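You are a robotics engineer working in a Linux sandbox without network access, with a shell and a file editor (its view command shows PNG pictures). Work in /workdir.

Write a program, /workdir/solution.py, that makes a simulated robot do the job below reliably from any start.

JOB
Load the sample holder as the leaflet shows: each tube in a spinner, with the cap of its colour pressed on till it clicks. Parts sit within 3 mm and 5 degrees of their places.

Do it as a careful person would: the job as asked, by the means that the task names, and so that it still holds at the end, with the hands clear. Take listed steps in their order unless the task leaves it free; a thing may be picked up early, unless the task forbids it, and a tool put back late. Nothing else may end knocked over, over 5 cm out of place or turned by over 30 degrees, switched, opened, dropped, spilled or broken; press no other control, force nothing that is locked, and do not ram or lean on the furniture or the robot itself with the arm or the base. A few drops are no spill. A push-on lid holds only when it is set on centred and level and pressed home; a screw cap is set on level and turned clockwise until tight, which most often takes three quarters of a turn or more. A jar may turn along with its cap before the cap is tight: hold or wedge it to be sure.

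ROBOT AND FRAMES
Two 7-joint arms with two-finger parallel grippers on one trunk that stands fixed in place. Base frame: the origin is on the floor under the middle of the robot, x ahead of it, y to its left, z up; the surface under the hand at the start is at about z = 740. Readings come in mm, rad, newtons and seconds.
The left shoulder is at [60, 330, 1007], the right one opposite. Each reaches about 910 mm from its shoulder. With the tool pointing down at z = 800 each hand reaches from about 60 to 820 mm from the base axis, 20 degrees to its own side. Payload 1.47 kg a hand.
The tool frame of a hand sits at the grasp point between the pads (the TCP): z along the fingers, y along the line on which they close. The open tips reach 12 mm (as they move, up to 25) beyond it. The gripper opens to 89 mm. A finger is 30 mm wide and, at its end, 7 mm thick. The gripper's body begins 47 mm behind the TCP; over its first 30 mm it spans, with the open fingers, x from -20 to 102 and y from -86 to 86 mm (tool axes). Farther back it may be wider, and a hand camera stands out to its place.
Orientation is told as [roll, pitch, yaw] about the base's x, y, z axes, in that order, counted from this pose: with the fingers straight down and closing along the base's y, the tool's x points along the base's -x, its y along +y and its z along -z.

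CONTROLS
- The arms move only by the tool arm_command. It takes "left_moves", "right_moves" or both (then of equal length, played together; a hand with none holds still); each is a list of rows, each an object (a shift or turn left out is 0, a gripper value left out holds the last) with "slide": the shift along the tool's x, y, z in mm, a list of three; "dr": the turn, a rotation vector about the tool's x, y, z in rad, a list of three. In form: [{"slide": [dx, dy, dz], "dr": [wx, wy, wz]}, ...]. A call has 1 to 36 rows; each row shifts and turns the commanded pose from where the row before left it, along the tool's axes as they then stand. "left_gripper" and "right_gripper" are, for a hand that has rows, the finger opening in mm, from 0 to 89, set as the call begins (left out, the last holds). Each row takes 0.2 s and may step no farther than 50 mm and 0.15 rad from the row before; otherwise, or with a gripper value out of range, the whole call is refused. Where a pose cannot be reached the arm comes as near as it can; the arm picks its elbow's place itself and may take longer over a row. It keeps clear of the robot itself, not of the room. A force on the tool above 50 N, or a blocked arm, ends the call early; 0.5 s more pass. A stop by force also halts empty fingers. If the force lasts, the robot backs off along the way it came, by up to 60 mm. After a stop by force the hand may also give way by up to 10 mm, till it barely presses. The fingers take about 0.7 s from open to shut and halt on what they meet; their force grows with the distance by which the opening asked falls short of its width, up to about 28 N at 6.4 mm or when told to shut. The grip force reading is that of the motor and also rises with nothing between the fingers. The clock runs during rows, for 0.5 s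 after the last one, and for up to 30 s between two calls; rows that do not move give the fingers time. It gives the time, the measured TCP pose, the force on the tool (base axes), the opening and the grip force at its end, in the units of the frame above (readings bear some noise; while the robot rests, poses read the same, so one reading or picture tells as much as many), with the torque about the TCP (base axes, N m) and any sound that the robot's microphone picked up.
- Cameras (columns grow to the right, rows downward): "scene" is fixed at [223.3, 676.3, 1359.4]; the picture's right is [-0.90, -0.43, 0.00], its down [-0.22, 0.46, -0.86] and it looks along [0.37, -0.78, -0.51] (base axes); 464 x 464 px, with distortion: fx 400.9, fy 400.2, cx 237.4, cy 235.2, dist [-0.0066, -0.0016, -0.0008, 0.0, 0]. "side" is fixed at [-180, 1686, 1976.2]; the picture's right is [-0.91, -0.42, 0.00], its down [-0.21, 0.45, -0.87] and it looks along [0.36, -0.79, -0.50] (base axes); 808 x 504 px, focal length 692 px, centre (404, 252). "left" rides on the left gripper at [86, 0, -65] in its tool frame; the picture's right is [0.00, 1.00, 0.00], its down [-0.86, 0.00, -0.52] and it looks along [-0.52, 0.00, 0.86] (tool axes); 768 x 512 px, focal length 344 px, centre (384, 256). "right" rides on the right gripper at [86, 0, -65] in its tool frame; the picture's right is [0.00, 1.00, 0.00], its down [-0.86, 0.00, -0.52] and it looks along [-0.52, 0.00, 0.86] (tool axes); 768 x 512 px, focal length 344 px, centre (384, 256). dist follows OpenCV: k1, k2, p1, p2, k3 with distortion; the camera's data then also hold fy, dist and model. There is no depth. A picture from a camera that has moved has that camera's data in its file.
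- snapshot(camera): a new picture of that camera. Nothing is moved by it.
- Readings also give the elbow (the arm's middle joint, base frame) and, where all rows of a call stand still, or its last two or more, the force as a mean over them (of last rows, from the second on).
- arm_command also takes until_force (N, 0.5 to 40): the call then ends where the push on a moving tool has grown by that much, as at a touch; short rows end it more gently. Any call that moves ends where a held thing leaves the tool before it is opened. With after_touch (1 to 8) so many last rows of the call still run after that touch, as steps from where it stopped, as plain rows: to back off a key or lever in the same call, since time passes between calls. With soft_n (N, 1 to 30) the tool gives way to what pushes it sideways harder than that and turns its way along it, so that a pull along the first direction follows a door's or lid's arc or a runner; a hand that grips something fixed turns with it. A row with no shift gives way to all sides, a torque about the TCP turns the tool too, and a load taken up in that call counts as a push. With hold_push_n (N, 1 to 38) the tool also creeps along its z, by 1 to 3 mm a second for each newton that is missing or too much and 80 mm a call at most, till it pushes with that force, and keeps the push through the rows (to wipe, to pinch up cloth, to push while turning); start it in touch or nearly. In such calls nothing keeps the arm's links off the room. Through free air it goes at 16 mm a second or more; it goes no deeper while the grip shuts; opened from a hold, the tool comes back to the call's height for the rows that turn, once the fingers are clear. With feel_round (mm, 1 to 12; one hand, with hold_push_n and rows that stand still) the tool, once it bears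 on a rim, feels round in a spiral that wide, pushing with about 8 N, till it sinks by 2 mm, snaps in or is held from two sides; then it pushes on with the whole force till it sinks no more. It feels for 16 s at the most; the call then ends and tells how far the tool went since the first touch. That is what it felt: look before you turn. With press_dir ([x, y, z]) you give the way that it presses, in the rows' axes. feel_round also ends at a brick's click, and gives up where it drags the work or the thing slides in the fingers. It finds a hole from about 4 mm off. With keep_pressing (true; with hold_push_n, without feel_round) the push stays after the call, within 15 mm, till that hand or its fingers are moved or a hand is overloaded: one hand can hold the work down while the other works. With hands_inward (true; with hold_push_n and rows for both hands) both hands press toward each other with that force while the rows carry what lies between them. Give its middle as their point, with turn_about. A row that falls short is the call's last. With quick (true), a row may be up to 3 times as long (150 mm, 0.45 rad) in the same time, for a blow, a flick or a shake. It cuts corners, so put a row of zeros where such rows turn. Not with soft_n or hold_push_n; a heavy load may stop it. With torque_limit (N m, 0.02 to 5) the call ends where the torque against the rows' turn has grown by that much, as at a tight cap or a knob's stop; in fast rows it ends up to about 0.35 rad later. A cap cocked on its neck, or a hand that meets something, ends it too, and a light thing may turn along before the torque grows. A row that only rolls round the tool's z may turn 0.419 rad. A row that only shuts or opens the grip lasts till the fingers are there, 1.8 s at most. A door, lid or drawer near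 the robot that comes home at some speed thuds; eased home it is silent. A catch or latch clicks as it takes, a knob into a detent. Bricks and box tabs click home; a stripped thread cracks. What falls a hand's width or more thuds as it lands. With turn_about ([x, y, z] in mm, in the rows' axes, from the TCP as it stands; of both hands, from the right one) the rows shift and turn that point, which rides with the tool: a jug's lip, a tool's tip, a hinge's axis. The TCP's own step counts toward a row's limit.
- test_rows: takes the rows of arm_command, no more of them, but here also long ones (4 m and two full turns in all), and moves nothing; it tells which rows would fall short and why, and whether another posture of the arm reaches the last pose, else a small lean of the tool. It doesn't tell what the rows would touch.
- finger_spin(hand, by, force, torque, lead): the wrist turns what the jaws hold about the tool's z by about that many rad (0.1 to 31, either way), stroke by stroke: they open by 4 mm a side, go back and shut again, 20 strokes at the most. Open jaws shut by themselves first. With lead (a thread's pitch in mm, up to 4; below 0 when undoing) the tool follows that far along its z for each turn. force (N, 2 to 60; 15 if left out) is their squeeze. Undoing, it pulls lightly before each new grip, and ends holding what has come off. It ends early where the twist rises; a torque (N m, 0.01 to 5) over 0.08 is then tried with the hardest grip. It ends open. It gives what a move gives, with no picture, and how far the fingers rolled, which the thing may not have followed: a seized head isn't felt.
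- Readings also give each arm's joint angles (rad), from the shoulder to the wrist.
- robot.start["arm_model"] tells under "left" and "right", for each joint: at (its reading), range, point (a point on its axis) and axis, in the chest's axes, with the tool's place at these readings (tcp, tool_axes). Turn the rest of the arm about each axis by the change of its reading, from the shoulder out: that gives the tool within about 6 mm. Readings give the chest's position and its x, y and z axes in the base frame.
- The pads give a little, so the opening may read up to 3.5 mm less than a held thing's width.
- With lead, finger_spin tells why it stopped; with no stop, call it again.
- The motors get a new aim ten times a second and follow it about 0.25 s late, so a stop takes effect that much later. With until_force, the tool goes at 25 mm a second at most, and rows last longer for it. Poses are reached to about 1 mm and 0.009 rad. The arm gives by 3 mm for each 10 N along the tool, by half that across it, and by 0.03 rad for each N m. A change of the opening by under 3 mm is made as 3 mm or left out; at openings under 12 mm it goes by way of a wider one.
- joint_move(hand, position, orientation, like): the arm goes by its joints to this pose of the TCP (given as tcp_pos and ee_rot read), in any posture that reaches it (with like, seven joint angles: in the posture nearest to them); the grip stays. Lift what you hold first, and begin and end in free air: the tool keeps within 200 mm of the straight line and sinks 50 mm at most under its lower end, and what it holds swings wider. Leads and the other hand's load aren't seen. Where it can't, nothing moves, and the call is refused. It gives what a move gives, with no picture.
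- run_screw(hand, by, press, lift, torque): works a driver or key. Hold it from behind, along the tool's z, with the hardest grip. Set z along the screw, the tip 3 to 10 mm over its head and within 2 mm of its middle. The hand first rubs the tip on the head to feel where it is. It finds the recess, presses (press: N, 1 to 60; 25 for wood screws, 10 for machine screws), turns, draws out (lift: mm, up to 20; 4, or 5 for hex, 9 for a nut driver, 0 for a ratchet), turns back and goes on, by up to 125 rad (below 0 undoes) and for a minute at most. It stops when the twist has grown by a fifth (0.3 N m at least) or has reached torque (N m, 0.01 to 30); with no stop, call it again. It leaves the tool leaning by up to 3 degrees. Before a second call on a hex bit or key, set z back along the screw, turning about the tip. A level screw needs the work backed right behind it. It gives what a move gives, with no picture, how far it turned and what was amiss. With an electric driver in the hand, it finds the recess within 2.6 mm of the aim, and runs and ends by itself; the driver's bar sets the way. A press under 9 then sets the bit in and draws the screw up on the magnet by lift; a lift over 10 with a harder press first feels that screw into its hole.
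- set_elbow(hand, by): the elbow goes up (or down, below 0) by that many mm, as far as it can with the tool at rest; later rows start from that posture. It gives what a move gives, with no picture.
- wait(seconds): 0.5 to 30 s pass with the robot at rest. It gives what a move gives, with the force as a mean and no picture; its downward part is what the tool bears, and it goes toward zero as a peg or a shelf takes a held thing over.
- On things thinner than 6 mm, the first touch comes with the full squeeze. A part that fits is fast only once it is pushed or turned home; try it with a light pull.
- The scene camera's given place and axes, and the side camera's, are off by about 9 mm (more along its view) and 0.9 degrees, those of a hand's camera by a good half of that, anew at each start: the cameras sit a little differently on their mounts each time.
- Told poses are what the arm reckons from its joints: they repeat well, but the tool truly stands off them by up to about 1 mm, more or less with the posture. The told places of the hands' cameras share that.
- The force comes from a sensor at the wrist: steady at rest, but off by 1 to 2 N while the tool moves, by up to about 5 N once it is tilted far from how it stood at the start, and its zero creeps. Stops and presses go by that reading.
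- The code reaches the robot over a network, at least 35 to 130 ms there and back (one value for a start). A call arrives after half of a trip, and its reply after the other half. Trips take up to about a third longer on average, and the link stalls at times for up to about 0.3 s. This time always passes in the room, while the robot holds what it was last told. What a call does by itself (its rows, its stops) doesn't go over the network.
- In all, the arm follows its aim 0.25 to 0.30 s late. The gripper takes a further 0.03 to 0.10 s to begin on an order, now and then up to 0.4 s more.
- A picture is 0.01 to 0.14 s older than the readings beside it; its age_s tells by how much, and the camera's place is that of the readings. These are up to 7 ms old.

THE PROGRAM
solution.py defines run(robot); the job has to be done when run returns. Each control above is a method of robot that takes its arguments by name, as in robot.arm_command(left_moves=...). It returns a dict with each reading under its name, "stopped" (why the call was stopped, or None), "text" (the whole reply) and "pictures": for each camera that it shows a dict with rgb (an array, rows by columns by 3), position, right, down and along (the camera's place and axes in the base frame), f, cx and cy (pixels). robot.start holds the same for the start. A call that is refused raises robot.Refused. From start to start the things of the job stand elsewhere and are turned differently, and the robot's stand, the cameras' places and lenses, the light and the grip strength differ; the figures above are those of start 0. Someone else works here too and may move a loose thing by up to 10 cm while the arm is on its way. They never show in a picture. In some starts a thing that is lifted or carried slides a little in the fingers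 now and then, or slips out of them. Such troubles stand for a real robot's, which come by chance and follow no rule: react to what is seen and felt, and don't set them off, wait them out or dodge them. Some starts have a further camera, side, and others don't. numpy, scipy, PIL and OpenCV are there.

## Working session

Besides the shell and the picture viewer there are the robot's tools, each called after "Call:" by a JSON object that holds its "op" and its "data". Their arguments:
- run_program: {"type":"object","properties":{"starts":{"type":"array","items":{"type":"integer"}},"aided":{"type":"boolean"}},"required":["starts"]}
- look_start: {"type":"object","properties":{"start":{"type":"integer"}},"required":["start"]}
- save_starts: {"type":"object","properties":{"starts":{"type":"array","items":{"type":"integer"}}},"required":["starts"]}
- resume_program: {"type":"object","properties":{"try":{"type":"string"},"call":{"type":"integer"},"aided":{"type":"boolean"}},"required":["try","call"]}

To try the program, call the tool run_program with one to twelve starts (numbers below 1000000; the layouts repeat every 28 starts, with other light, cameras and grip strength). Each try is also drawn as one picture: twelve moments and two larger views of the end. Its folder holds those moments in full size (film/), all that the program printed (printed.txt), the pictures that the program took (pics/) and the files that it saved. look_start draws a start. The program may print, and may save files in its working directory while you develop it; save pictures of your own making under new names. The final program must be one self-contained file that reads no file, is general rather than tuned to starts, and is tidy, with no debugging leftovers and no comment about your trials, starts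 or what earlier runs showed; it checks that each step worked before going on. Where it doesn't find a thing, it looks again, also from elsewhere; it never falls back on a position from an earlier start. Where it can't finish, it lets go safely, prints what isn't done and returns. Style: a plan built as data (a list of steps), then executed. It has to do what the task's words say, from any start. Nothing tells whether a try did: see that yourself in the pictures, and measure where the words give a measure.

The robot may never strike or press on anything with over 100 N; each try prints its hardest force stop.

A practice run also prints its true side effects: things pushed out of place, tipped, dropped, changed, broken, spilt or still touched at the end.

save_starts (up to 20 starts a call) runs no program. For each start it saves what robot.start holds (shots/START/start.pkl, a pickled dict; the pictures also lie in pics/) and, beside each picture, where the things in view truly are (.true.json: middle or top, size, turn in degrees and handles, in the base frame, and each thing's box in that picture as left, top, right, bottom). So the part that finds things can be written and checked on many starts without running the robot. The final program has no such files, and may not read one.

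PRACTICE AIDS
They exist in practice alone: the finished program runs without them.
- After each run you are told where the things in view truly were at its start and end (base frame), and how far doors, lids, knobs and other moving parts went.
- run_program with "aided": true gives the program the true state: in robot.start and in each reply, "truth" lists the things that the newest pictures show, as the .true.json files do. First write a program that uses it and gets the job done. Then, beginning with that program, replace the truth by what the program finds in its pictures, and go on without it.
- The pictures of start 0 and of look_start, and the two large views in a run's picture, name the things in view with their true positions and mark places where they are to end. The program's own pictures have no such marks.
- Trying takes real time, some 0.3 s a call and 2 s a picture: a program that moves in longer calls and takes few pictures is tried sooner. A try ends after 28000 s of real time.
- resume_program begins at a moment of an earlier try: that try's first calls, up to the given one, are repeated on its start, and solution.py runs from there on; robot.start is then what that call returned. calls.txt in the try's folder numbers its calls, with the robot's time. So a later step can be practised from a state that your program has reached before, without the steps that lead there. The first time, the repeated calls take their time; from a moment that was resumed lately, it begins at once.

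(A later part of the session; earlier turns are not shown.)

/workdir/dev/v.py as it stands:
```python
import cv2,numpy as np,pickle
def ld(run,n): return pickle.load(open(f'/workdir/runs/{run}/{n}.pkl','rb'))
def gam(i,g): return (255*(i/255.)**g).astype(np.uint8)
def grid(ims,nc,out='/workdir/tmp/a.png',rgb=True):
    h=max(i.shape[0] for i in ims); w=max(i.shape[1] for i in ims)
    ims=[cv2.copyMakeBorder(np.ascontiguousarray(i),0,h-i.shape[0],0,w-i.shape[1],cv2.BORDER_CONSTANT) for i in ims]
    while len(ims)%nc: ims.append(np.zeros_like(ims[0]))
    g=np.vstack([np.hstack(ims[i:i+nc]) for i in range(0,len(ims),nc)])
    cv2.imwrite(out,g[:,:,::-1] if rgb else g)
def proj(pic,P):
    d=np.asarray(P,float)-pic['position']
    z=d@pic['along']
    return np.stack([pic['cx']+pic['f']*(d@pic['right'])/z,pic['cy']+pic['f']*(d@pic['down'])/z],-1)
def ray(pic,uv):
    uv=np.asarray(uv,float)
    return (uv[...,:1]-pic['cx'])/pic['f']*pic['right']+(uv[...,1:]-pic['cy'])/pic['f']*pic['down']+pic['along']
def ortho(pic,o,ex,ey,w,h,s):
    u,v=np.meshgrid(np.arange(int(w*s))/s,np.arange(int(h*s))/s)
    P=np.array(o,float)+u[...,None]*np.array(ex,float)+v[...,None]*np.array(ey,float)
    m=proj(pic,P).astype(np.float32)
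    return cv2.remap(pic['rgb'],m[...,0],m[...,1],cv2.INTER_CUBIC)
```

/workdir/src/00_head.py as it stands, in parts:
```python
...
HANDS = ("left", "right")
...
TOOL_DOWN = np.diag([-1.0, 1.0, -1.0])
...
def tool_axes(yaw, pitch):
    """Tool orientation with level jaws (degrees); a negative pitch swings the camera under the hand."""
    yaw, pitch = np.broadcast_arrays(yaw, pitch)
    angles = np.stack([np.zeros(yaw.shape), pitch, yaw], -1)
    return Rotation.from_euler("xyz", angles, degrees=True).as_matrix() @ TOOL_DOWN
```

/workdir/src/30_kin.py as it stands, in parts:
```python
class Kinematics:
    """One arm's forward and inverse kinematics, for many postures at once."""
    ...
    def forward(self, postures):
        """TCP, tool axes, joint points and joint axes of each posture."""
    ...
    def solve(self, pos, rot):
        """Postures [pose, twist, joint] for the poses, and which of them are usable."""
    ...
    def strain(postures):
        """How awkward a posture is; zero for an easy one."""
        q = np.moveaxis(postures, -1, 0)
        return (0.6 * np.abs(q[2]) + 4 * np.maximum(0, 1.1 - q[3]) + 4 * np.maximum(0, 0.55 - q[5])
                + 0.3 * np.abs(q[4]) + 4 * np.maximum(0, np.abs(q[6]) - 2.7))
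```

View /workdir/runs/009_start0/film.png

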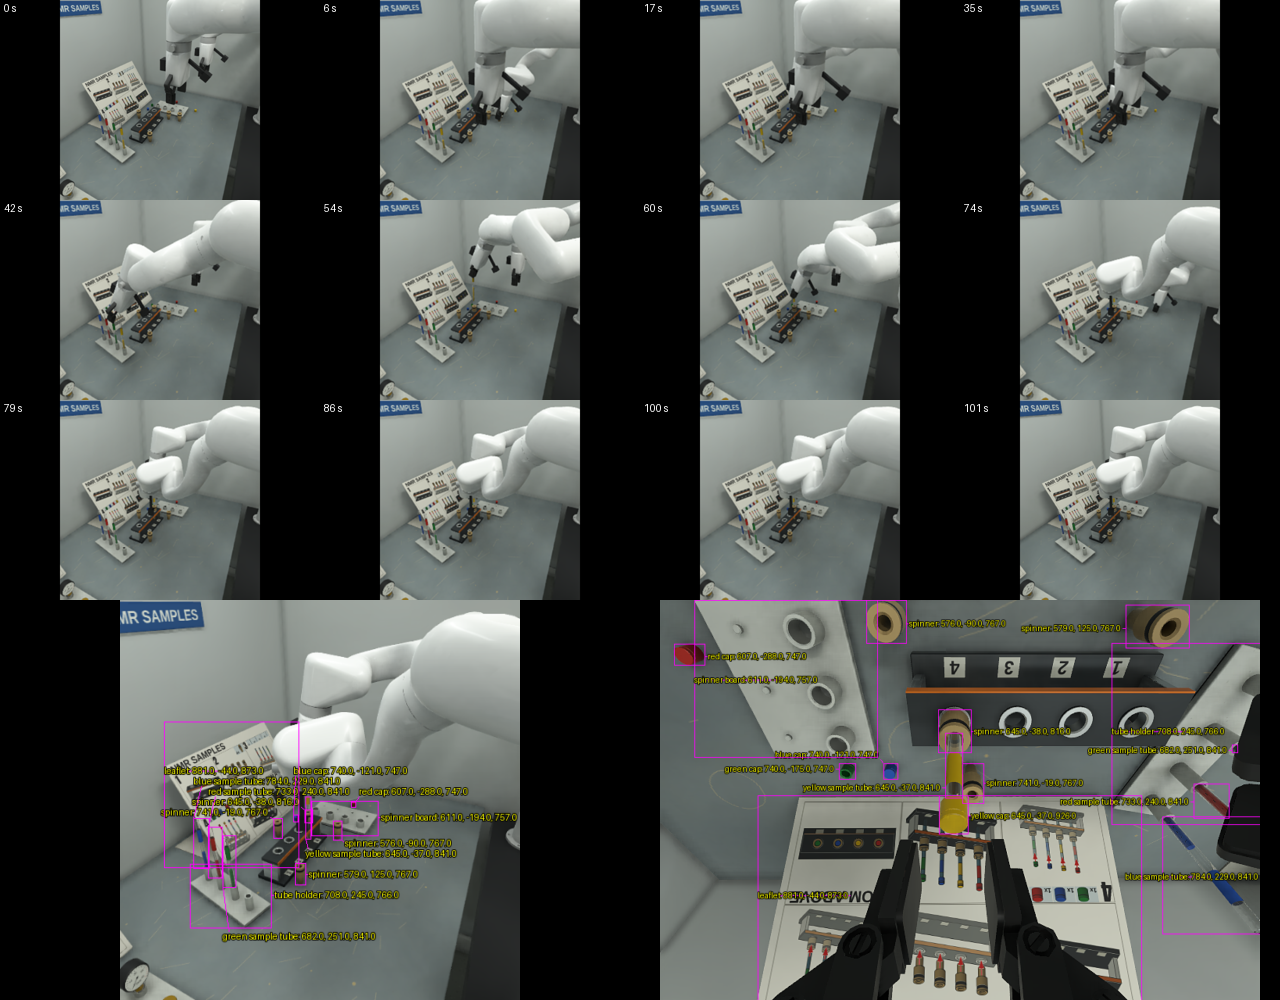

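```bash
cd /workdir; cat src/00_head.py src/30_kin.py > tmp/k.py; cat > tmp/t1.py <<'E'
from k import *
import pickle
np.set_printoptions(precision=2,suppress=True,linewidth=200)
s=pickle.load(open('../shots/0/start.pkl','rb'))
for h,sg in (('right',-1),('left',1)):
    k=Kinematics(s,h)
    for (x,y,z,yaw,p) in [(300,330,1060,0,0),(300,330,1060,30,0),(280,300,1060,45,0),(430,200,1040,0,0),(430,220,1040,15,0),(520,70,1020,0,-10),(520,70,1020,-15,-10),(500,200,1040,180,35),(640,250,1040,180,35),(660,50,1040,180,40),(600,150,1030,-90,0),(560,150,1030,-90,0),(560,100,1030,90,0),(560,150,1030,135,20),(600,150,1030,-135,20)]:
        P=np.array([x,sg*y,z]);R=tool_axes(sg*yaw,p)
        q,ok=k.solve(P,R)
        _,_,pt,ax=k.forward(q[0])
        ext=sg*(pt[:,3,1]+sg*85*ax[:,3,1])+58
        print(h,P,sg*yaw,p,ok[0].astype(int),k.strain(q[0]),ext.round(),q[0,0])
E
cd tmp; python3 t1.py
```

```text
right [ 300 -330 1060] 0 0 [0 1 1 0 0] [1.76 0.64 0.63 0.68 0.68] [473. 590. 339. 683. 166.] [-0.   -0.83  0.    2.44 -0.    1.53  3.14]
right [ 300 -330 1060] -30 0 [1 1 0 0 0] [0.   0.29 1.39 0.68 0.93] [473. 590. 339. 683. 166.] [-0.   -0.83  0.    2.44 -0.    1.53 -2.62]
right [ 280 -300 1060] -45 0 [1 1 1 0 0] [0.   0.3  0.3  0.68 2.37] [499. 619. 348. 681. 180.] [ 0.13 -0.9   0.    2.47 -0.    1.57 -2.22]
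right [ 430 -200 1040] 0 0 [1 1 1 1 0] [0.42 0.26 1.06 0.58 2.18] [480. 509. 449. 559. 381.] [ 0.34 -0.29  0.    2.13 -0.    1.3  -2.8 ]
right [ 430 -220 1040] -15 0 [1 1 1 1 1] [0.   0.25 0.25 0.59 1.43] [481. 513. 447. 569. 371.] [ 0.29 -0.32  0.    2.15 -0.    1.31 -2.59]
right [ 520  -70 1020] 0 -10 [1 1 1 1 1] [0.03 0.23 0.25 0.49 0.53] [425. 421. 429. 414. 436.] [ 0.55  0.05  0.    1.87 -0.1   1.07 -2.55]
right [ 520  -70 1020] 15 -10 [1 1 1 1 1] [0.61 0.86 0.77 1.21 0.96] [429. 426. 432. 420. 437.] [ 0.53  0.04  0.    1.89 -0.05  1.05 -2.85]
right [ 500 -200 1040] -180 35 [1 1 1 1 1] [0.14 0.4  0.4  0.79 0.63] [494. 537. 448. 606. 358.] [ 0.34 -0.44  0.    2.49 -0.38  0.54  0.61]
right [ 640 -250 1040] -180 35 [1 1 1 1 1] [0.42 0.63 0.63 0.89 0.9 ] [465. 467. 463. 471. 459.] [ 0.15 -0.02  0.    2.1  -0.19  0.46  0.3 ]
right [ 660  -50 1040] -180 40 [1 1 1 1 1] [0.18 0.43 0.43 0.79 0.76] [406. 389. 422. 358. 446.] [ 0.49  0.24  0.    1.79 -0.61  0.57  0.92]
right [ 600 -150 1030] 90 0 [1 1 1 1 1] [0.   0.24 0.24 0.57 0.57] [424. 403. 443. 367. 469.] [ 0.32  0.32  0.    1.45 -0.    1.37  1.89]
right [ 560 -150 1030] 90 0 [1 1 1 1 1] [0.   0.23 0.23 0.53 0.53] [433. 419. 446. 395. 466.] [ 0.34  0.18  0.    1.64 -0.    1.32  1.92]
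right [ 560 -100 1030] -90 0 [1 1 1 1 1] [0.   0.24 0.24 0.55 0.55] [414. 397. 429. 368. 452.] [ 0.43  0.25  0.    1.55 -0.    1.34 -1.14]
right [ 560 -150 1030] -135 20 [1 1 1 1 1] [0.06 0.27 0.28 0.52 0.56] [458. 463. 454. 471. 446.] [ 0.29 -0.05  0.    2.02  0.21  0.87 -0.61]
right [ 600 -150 1030] 135 20 [1 1 1 1 1] [0.11 0.29 0.34 0.52 0.65] [417. 403. 431. 377. 451.] [ 0.44  0.21  0.    1.66 -0.36  1.17  1.35]
left [ 300  330 1060] 0 0 [0 1 1 0 0] [1.76 0.63 0.64 0.68 0.68] [473. 590. 339. 683. 166.] [ 0.   -0.83  0.    2.44  0.    1.53 -3.14]
left [ 300  330 1060] 30 0 [1 1 0 0 0] [0.   0.29 1.38 0.68 0.94] [473. 590. 339. 683. 166.] [ 0.   -0.83  0.    2.44  0.    1.53 -2.62]
left [ 280  300 1060] 45 0 [1 1 1 0 0] [0.   0.3  0.3  0.68 2.36] [499. 620. 349. 681. 180.] [ 0.14 -0.9   0.    2.47  0.    1.57 -2.22]
left [ 430  200 1040] 0 0 [1 1 1 1 0] [0.41 0.26 1.05 0.58 2.17] [480. 509. 449. 558. 382.] [ 0.34 -0.29  0.    2.13  0.    1.3  -2.8 ]
left [ 430  220 1040] 15 0 [1 1 1 1 1] [0.   0.25 0.25 0.59 1.42] [481. 513. 447. 569. 372.] [ 0.29 -0.31  0.    2.15  0.    1.31 -2.59]
left [ 520   70 1020] 0 -10 [1 1 1 1 1] [0.03 0.23 0.25 0.49 0.53] [425. 421. 429. 414. 436.] [ 0.55  0.05  0.    1.87 -0.1   1.07 -2.55]
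left [ 520   70 1020] -15 -10 [1 1 1 1 1] [0.61 0.86 0.77 1.22 0.96] [429. 426. 432. 420. 437.] [ 0.53  0.04  0.    1.89 -0.05  1.05 -2.85]
left [ 500  200 1040] 180 35 [1 1 1 1 1] [0.14 0.4  0.4  0.79 0.63] [494. 537. 448. 606. 359.] [ 0.34 -0.44  0.    2.49 -0.38  0.54  0.61]
left [ 640  250 1040] 180 35 [1 1 1 1 1] [0.42 0.63 0.63 0.89 0.9 ] [465. 467. 463. 470. 459.] [ 0.15 -0.02  0.    2.1  -0.2   0.46  0.3 ]
left [ 660   50 1040] 180 40 [1 1 1 1 1] [0.18 0.43 0.43 0.79 0.76] [406. 389. 422. 358. 446.] [ 0.5   0.24  0.    1.79 -0.61  0.57  0.92]
left [ 600  150 1030] -90 0 [1 1 1 1 1] [0.   0.24 0.24 0.57 0.57] [424. 403. 443. 367. 469.] [0.32 0.32 0.   1.45 0.   1.37 1.89]
left [ 560  150 1030] -90 0 [1 1 1 1 1] [0.   0.23 0.23 0.53 0.53] [433. 419. 446. 395. 466.] [0.35 0.18 0.   1.64 0.   1.32 1.92]
left [ 560  100 1030] 90 0 [1 1 1 1 1] [0.   0.24 0.24 0.55 0.55] [414. 397. 429. 368. 452.] [ 0.43  0.25  0.    1.55  0.    1.35 -1.14]
left [ 560  150 1030] 135 20 [1 1 1 1 1] [0.06 0.27 0.28 0.52 0.56] [459. 463. 454. 471. 446.] [ 0.29 -0.05  0.    2.02  0.21  0.87 -0.61]
left [ 600  150 1030] -135 20 [1 1 1 1 1] [0.11 0.29 0.34 0.52 0.65] [417. 403. 431. 377. 451.] [ 0.44  0.21  0.    1.66 -0.36  1.17  1.35]
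```

```bash
cd /workdir; cat > dev/e6.py <<'E'
import pickle
def run(robot):
    last=robot.start
    K={h:Kinematics(robot.start,h) for h in HANDS}
    def jm(h,x,y,z,yaw,p):
        sg=1 if h=='left' else -1
        P=np.array([x,sg*y,z],float);R=tool_axes(sg*yaw,p)
        q,ok=K[h].solve(P,R)
        e=Rotation.from_matrix(R@TOOL_DOWN).as_euler('xyz')
        r=robot.joint_move(hand=h,position=P.tolist(),orientation=e.tolist(),like=q[0,0].tolist())
        print(h,P,yaw,p,r['time_s'],r['stopped'],np.round(np.array(r[h+'_joint angles'])-q[0,0],2))
        return r
    park=(300,330,1060,30,0)
    out=[]
    jm('left',*park)
    for h in ('right','left'):
        for v in [(430,200,1040,10,0),(510,70,1010,0,-5),(570,30,1030,90,0),(500,200,1040,180,30),(640,250,1040,180,32),(660,50,1040,180,38),(580,170,1030,270,0)]:
            r=jm(h,*v)
            s=robot.snapshot(camera=h)
            pic=dict(s['pictures'][h]); pic['rgb']=cv2.imencode('.png',pic['rgb'])[1]
            out.append(dict(hand=h,pic=pic,read={k:v for k,v in r.items() if k!='pictures'},truth=s.get('truth')))
        jm(h,450,220,1050,150,10)
        jm(h,*park)
    pickle.dump(out,open('survey.pkl','wb'))
E
cat src/00_head.py src/30_kin.py dev/e6.py > solution.py; df -h /workdir | tail -1
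```

```text
/dev/vda        252G  1.7G   80G   3% /
```

Call:
{"op": "run_program", "data": {"starts": [0,14], "aided": true}}

```text
start 0: the program ran to its end; ended at 45 s after 33 calls; force stops 0; side effects: none; picture: runs/010_start0/film.png
truly, at the start (base frame, mm): spinner middle [741.0, -19.0, 767.0], turned -36.0 degrees; spinner middle [579.0, 125.0, 767.0], turned 139.0 degrees; spinner middle [512.0, -102.0, 767.0], turned 97.0 degrees; spinner middle [576.0, -90.0, 767.0], turned -39.0 degrees; red sample tube middle [733.0, 240.0, 841.0], turned -102.0 degrees; yellow sample tube middle [632.0, 261.0, 841.0], turned -102.0 degrees; blue sample tube middle [784.0, 229.0, 841.0], turned -102.0 degrees; green sample tube middle [683.0, 250.0, 841.0], turned -102.0 degrees; red cap middle [607.0, -288.0, 747.0], turned 38.0 degrees; yellow cap middle [457.0, -243.0, 747.0], turned 101.0 degrees; blue cap middle [740.0, -121.0, 747.0], turned -135.0 degrees; green cap middle [740.0, -175.0, 747.0], turned -164.0 degrees; spinner board middle [611.0, -194.0, 757.0], turned -89.0 degrees; tube holder middle [708.0, 245.0, 766.0], turned -102.0 degrees
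truly, at the end (base frame, mm): spinner middle [741.0, -19.0, 767.0], turned -36.0 degrees; spinner middle [579.0, 125.0, 767.0], turned 139.0 degrees; spinner middle [512.0, -102.0, 767.0], turned 97.0 degrees; spinner middle [576.0, -90.0, 767.0], turned -39.0 degrees; red sample tube middle [733.0, 240.0, 841.0], turned -102.0 degrees; yellow sample tube middle [632.0, 261.0, 841.0], turned -102.0 degrees; blue sample tube middle [784.0, 229.0, 841.0], turned -102.0 degrees; green sample tube middle [683.0, 250.0, 841.0], turned -102.0 degrees; red cap middle [607.0, -288.0, 747.0], turned 38.0 degrees; yellow cap middle [457.0, -243.0, 747.0], turned 101.0 degrees; blue cap middle [740.0, -121.0, 747.0], turned -135.0 degrees; green cap middle [740.0, -175.0, 747.0], turned -164.0 degrees; thumb nut middle [540.0, 510.0, 767.0], turned -90.0 degrees; thumb nut middle [540.0, 570.0, 767.0], turned -90.0 degrees
left [ 300.  330. 1060.] 30 0 1.7 None [ 0.01 -0.   -0.   -0.   -0.01  0.    0.  ]
right [ 430. -200. 1040.] 10 0 2.7 None [ 0.01 -0.   -0.01  0.   -0.   -0.    0.  ]
right [ 510.  -70. 1010.] 0 -5 4.8 None [-0.1   0.    0.1  -0.   -0.01  0.    0.01]
right [ 570.  -30. 1030.] 90 0 8.2 None [ 0.   -0.   -0.01  0.    0.   -0.   -0.  ]
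right [ 500. -200. 1040.] 180 30 10.8 None [-0.  0.  0. -0. -0.  0.  0.]
right [ 640. -250. 1040.] 180 32 12.2 None [ 0.04  0.   -0.04 -0.    0.01  0.   -0.01]
right [ 660.  -50. 1040.] 180 38 14.5 None [-0.05  0.    0.06 -0.   -0.01  0.    0.01]
right [ 580. -170. 1030.] 270 0 17.3 None [ 0.07  0.   -0.07 -0.    0.01  0.   -0.01]
right [ 450. -220. 1050.] 150 10 20.6 None [ 0.02  0.   -0.02  0.   -0.01 -0.    0.01]
right [ 300. -330. 1060.] 30 0 23.9 None [-0.  0.  0. -0.  0.  0. -0.]
left [ 430.  200. 1040.] 10 0 26.1 None [ 0.01  0.   -0.01 -0.   -0.01  0.    0.  ]
left [ 510.   70. 1010.] 0 -5 27.4 None [-0.1   0.    0.1  -0.   -0.01  0.01  0.01]
left [ 570.   30. 1030.] 90 0 30.0 None [ 0.01 -0.01 -0.01  0.01  0.   -0.01 -0.  ]
left [ 500.  200. 1040.] 180 30 33.4 None [ 0.01  0.   -0.   -0.   -0.    0.    0.  ]
left [ 640.  250. 1040.] 180 32 34.8 None [ 0.04  0.   -0.04 -0.   -0.    0.   -0.  ]
left [ 660.   50. 1040.] 180 38 36.3 None [-0.05  0.    0.05 -0.   -0.02  0.01  0.01]
left [ 580.  170. 1030.] 270 0 38.3 None [ 0.06 -0.   -0.08  0.01  0.02 -0.01 -0.01]
left [ 450.  220. 1050.] 150 10 41.6 None [ 0. -0. -0.  0.  0.  0.  0.]
left [ 300.  330. 1060.] 30 0 45.0 None [ 0.01 -0.   -0.01 -0.   -0.    0.    0.01]

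start 14: the program ran to its end; ended at 54 s after 33 calls; force stops 0; side effects: none; picture: runs/010_start14/film.png
truly, at the start (base frame, mm): spinner middle [724.0, -169.0, 767.0], turned -25.0 degrees; spinner middle [549.0, -50.0, 752.0], turned 88.0 degrees; spinner middle [454.0, -173.0, 753.0], turned -77.0 degrees; spinner middle [558.0, -152.0, 752.0], turned 98.0 degrees; red sample tube middle [647.0, 138.0, 841.0], turned -78.0 degrees; yellow sample tube middle [545.0, 116.0, 841.0], turned -78.0 degrees; blue sample tube middle [697.0, 148.0, 841.0], turned -78.0 degrees; green sample tube middle [596.0, 126.0, 841.0], turned -78.0 degrees; red cap middle [457.0, -131.0, 747.0], turned 32.0 degrees; yellow cap middle [534.0, -93.0, 747.0], turned 172.0 degrees; blue cap middle [460.0, -285.0, 747.0], turned 131.0 degrees; green cap middle [588.0, -208.0, 747.0], turned 12.0 degrees; thumb nut middle [540.0, 470.0, 767.0], turned -90.0 degrees; thumb nut middle [540.0, 410.0, 767.0], turned -90.0 degrees; thumb nut middle [605.0, 470.0, 767.0], turned -90.0 degrees; thumb nut middle [605.0, 410.0, 767.0], turned -90.0 degrees
truly, at the end (base frame, mm): spinner middle [724.0, -169.0, 767.0], turned -25.0 degrees; spinner middle [549.0, -50.0, 752.0], turned 88.0 degrees; spinner middle [454.0, -173.0, 753.0], turned -77.0 degrees; spinner middle [558.0, -152.0, 752.0], turned 98.0 degrees; red sample tube middle [647.0, 138.0, 841.0], turned -78.0 degrees; yellow sample tube middle [545.0, 116.0, 841.0], turned -78.0 degrees; blue sample tube middle [697.0, 148.0, 841.0], turned -78.0 degrees; green sample tube middle [596.0, 126.0, 841.0], turned -78.0 degrees; red cap middle [457.0, -131.0, 747.0], turned 32.0 degrees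; yellow cap middle [534.0, -93.0, 747.0], turned 172.0 degrees; blue cap middle [460.0, -285.0, 747.0], turned 131.0 degrees; green cap middle [588.0, -208.0, 747.0], turned 12.0 degrees; thumb nut middle [540.0, 410.0, 767.0], turned -90.0 degrees; thumb nut middle [540.0, 470.0, 767.0], turned -90.0 degrees; thumb nut middle [605.0, 410.0, 767.0], turned -90.0 degrees; thumb nut middle [605.0, 470.0, 767.0], turned -90.0 degrees
left [ 300.  330. 1060.] 30 0 6.5 None [ 0.01 -0.   -0.    0.   -0.    0.    0.01]
right [ 430. -200. 1040.] 10 0 8.1 None [ 0.  0. -0.  0. -0.  0.  0.]
right [ 510.  -70. 1010.] 0 -5 10.2 None [-0.11  0.    0.11 -0.   -0.01 -0.    0.01]
right [ 570.  -30. 1030.] 90 0 12.9 None [ 0.   -0.   -0.    0.01 -0.   -0.01 -0.  ]
right [ 500. -200. 1040.] 180 30 16.4 None [ 0.01  0.   -0.   -0.   -0.    0.    0.  ]
right [ 640. -250. 1040.] 180 32 18.6 None [ 0.03  0.   -0.04 -0.    0.01  0.01 -0.  ]
right [ 660.  -50. 1040.] 180 38 21.0 None [-0.06 -0.    0.06  0.   -0.03  0.01  0.02]
right [ 580. -170. 1030.] 270 0 23.8 None [ 0.06  0.   -0.06 -0.    0.01 -0.   -0.01]
right [ 450. -220. 1050.] 150 10 27.2 None [ 0. -0.  0.  0. -0. -0.  0.]
right [ 300. -330. 1060.] 30 0 30.6 None [ 0.01 -0.   -0.    0.   -0.   -0.    0.01]
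left [ 430.  200. 1040.] 10 0 32.8 None [ 0.  0. -0. -0.  0.  0.  0.]
left [ 510.   70. 1010.] 0 -5 34.2 None [-0.11 -0.    0.11  0.   -0.02  0.    0.01]
left [ 570.   30. 1030.] 90 0 36.9 None [-0. -0.  0.  0. -0. -0.  0.]
left [ 500.  200. 1040.] 180 30 40.4 None [ 0.   -0.   -0.    0.    0.   -0.   -0.01]
left [ 640.  250. 1040.] 180 32 42.6 None [ 0.04 -0.   -0.04 -0.   -0.    0.    0.  ]
left [ 660.   50. 1040.] 180 38 44.3 None [-0.05  0.    0.06  0.   -0.02  0.01  0.01]
left [ 580.  170. 1030.] 270 0 47.2 None [ 0.06 -0.   -0.07  0.    0.02 -0.   -0.01]
left [ 450.  220. 1050.] 150 10 50.5 None [ 0.01 -0.   -0.    0.   -0.   -0.    0.  ]
left [ 300.  330. 1060.] 30 0 54.0 None [ 0.01 -0.   -0.    0.   -0.   -0.    0.01]
```

```bash
cd /workdir; cd dev; python3 -c "
from v import *
d=pickle.load(open('../runs/010_start14/survey.pkl','rb'))
ims=[cv2.resize(cv2.imdecode(x['pic']['rgb'],1),None,fx=.6,fy=.6,interpolation=cv2.INTER_AREA) for x in d]
grid(ims,4)
print({k:v for k,v in d[0]['pic'].items() if k!='rgb'})
print(d[1]['truth'])
"
```

```text
{'position': array([ 344.6, -186. , 1104.5]), 'right': array([ 1.738e-01,  9.848e-01, -7.000e-04]), 'down': array([ 0.8434, -0.1485,  0.5164]), 'along': array([ 0.5084, -0.0903, -0.8564]), 'f': 344.4, 'cx': 384.0, 'cy': 256.0, 'age_s': 0.094}
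[{'name': 'spinner', 'centre': [724.0, -169.0, 767.0], 'size': [25.0, 25.0, 55.0], 'yaw': -25.0, 'tilt': 0, 'foot_top_z': [740.0, 795.0]}, {'name': 'spinner', 'centre': [549.0, -50.0, 752.0], 'size': [25.0, 25.0, 55.0], 'yaw': 88.0, 'tilt': 90, 'foot_top_z': [737.0, 767.0]}, {'name': 'spinner', 'centre': [454.0, -173.0, 753.0], 'size': [25.0, 25.0, 55.0], 'yaw': -77.0, 'tilt': 90, 'foot_top_z': [738.0, 767.0]}, {'name': 'spinner', 'centre': [558.0, -152.0, 752.0], 'size': [25.0, 25.0, 55.0], 'yaw': 98.0, 'tilt': 90, 'foot_top_z': [734.0, 770.0]}, {'name': 'red sample tube', 'centre': [647.0, 138.0, 841.0], 'size': [10.0, 10.0, 178.0], 'yaw': -78.0, 'tilt': 0, 'foot_top_z': [752.0, 930.0]}, {'name': 'yellow sample tube', 'centre': [545.0, 116.0, 841.0], 'size': [10.0, 10.0, 178.0], 'yaw': -78.0, 'tilt': 0, 'foot_top_z': [752.0, 930.0]}, {'name': 'blue sample tube', 'centre': [697.0, 148.0, 841.0], 'size': [10.0, 10.0, 178.0], 'yaw': -78.0, 'tilt': 0, 'foot_top_z': [752.0, 930.0]}, {'name': 'green sample tube', 'centre': [596.0, 126.0, 841.0], 'size': [10.0, 10.0, 178.0], 'yaw': -78.0, 'tilt': 0, 'foot_top_z': [752.0, 930.0]}, {'name': 'red cap', 'centre': [457.0, -131.0, 747.0], 'size': [15.0, 15.0, 15.0], 'yaw': 32.0, 'tilt': 0, 'foot_top_z': [740.0, 755.0]}, {'name': 'yellow cap', 'centre': [534.0, -93.0, 747.0], 'size': [15.0, 15.0, 15.0], 'yaw': 172.0, 'tilt': 0, 'foot_top_z': [740.0, 755.0]}, {'name': 'blue cap', 'centre': [460.0, -285.0, 747.0], 'size': [15.0, 15.0, 15.0], 'yaw': 131.0, 'tilt': 0, 'foot_top_z': [740.0, 755.0]}, {'name': 'green cap', 'centre': [588.0, -208.0, 747.0], 'size': [15.0, 15.0, 15.0], 'yaw': 12.0, 'tilt': 0, 'foot_top_z': [740.0, 755.0]}, {'name': 'tube holder', 'centre': [621.0, 132.0, 766.0], 'size': [80.0, 210.0, 52.0], 'yaw': -78.0, 'tilt':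 0, 'foot_top_z': [740.0, 792.0]}, {'name': 'spinner board', 'centre': [615.0, -280.0, 757.0], 'size': [120.0, 210.0, 34.0], 'yaw': -90.0, 'tilt': 0, 'foot_top_z': [740.0, 774.0]}, {'name': 'thumb nut', 'centre': [540.0, 410.0, 767.0], 'size': [26.0, 26.0, 31.0], 'yaw': -90.0, 'tilt': 0, 'foot_top_z': [752.0, 783.0]}, {'name': 'thumb nut', 'centre': [540.0, 470.0, 767.0], 'size': [26.0, 26.0, 31.0], 'yaw': -90.0, 'tilt': 0, 'foot_top_z': [752.0, 783.0]}]
```

View /workdir/tmp/a.png

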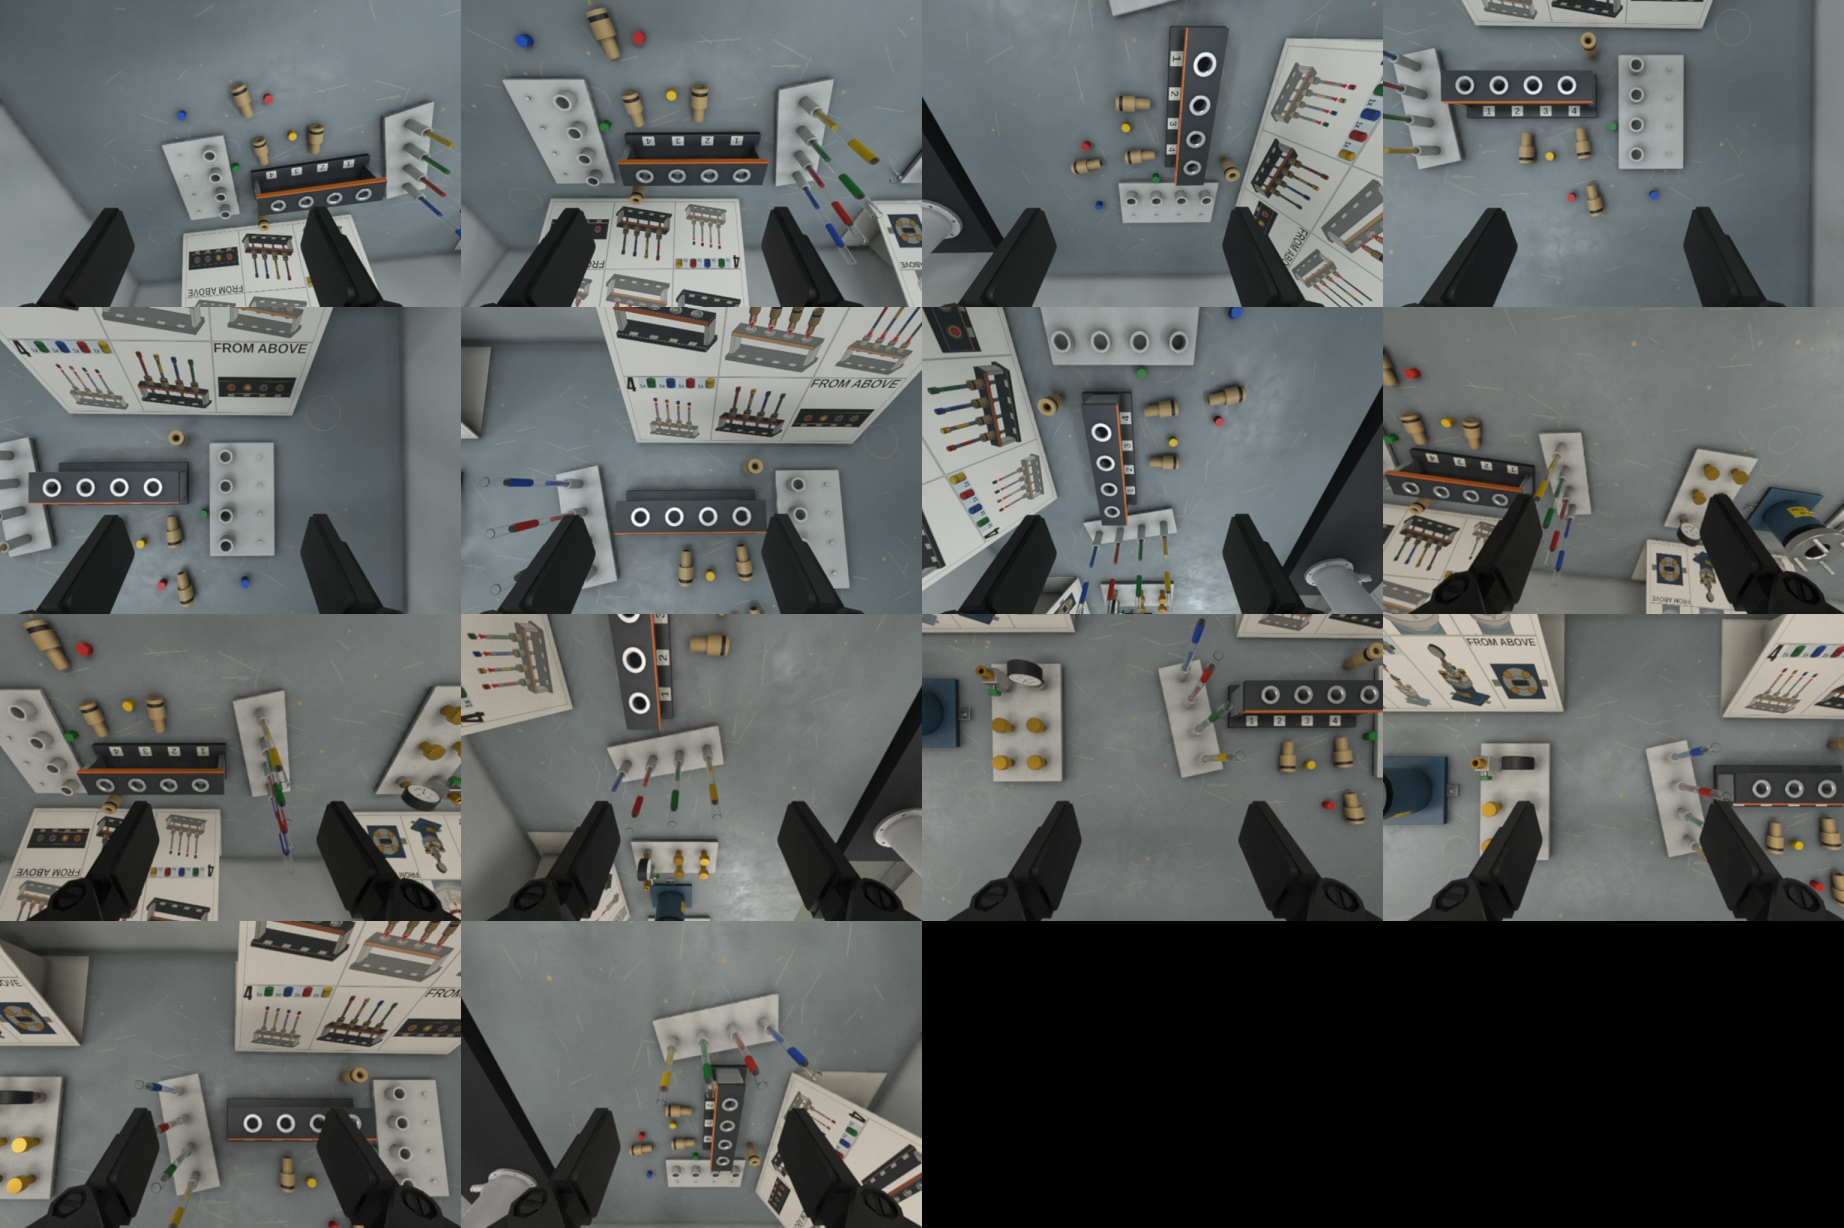

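```bash
cd /workdir; sed -i '/print(h,P,yaw/d' dev/e6.py; cat src/00_head.py src/30_kin.py dev/e6.py > solution.py; ls runs/010_start14/pics | head; cat runs/010_start14/pics/004_right.json 2>/dev/null | head -c 600
```

```text
000_left.json
000_left.png
000_right.json
000_right.png
000_scene.json
000_scene.png
000_side.json
000_side.png
004_right.json
004_right.png
{"position": [344.6, -186.0, 1104.5], "right": [0.1738, 0.9848, -0.0007], "down": [0.8434, -0.1485, 0.5164], "along": [0.5084, -0.0903, -0.8564], "f": 344.4, "cx": 384.0, "cy": 256.0, "age_s": 0.094}
```

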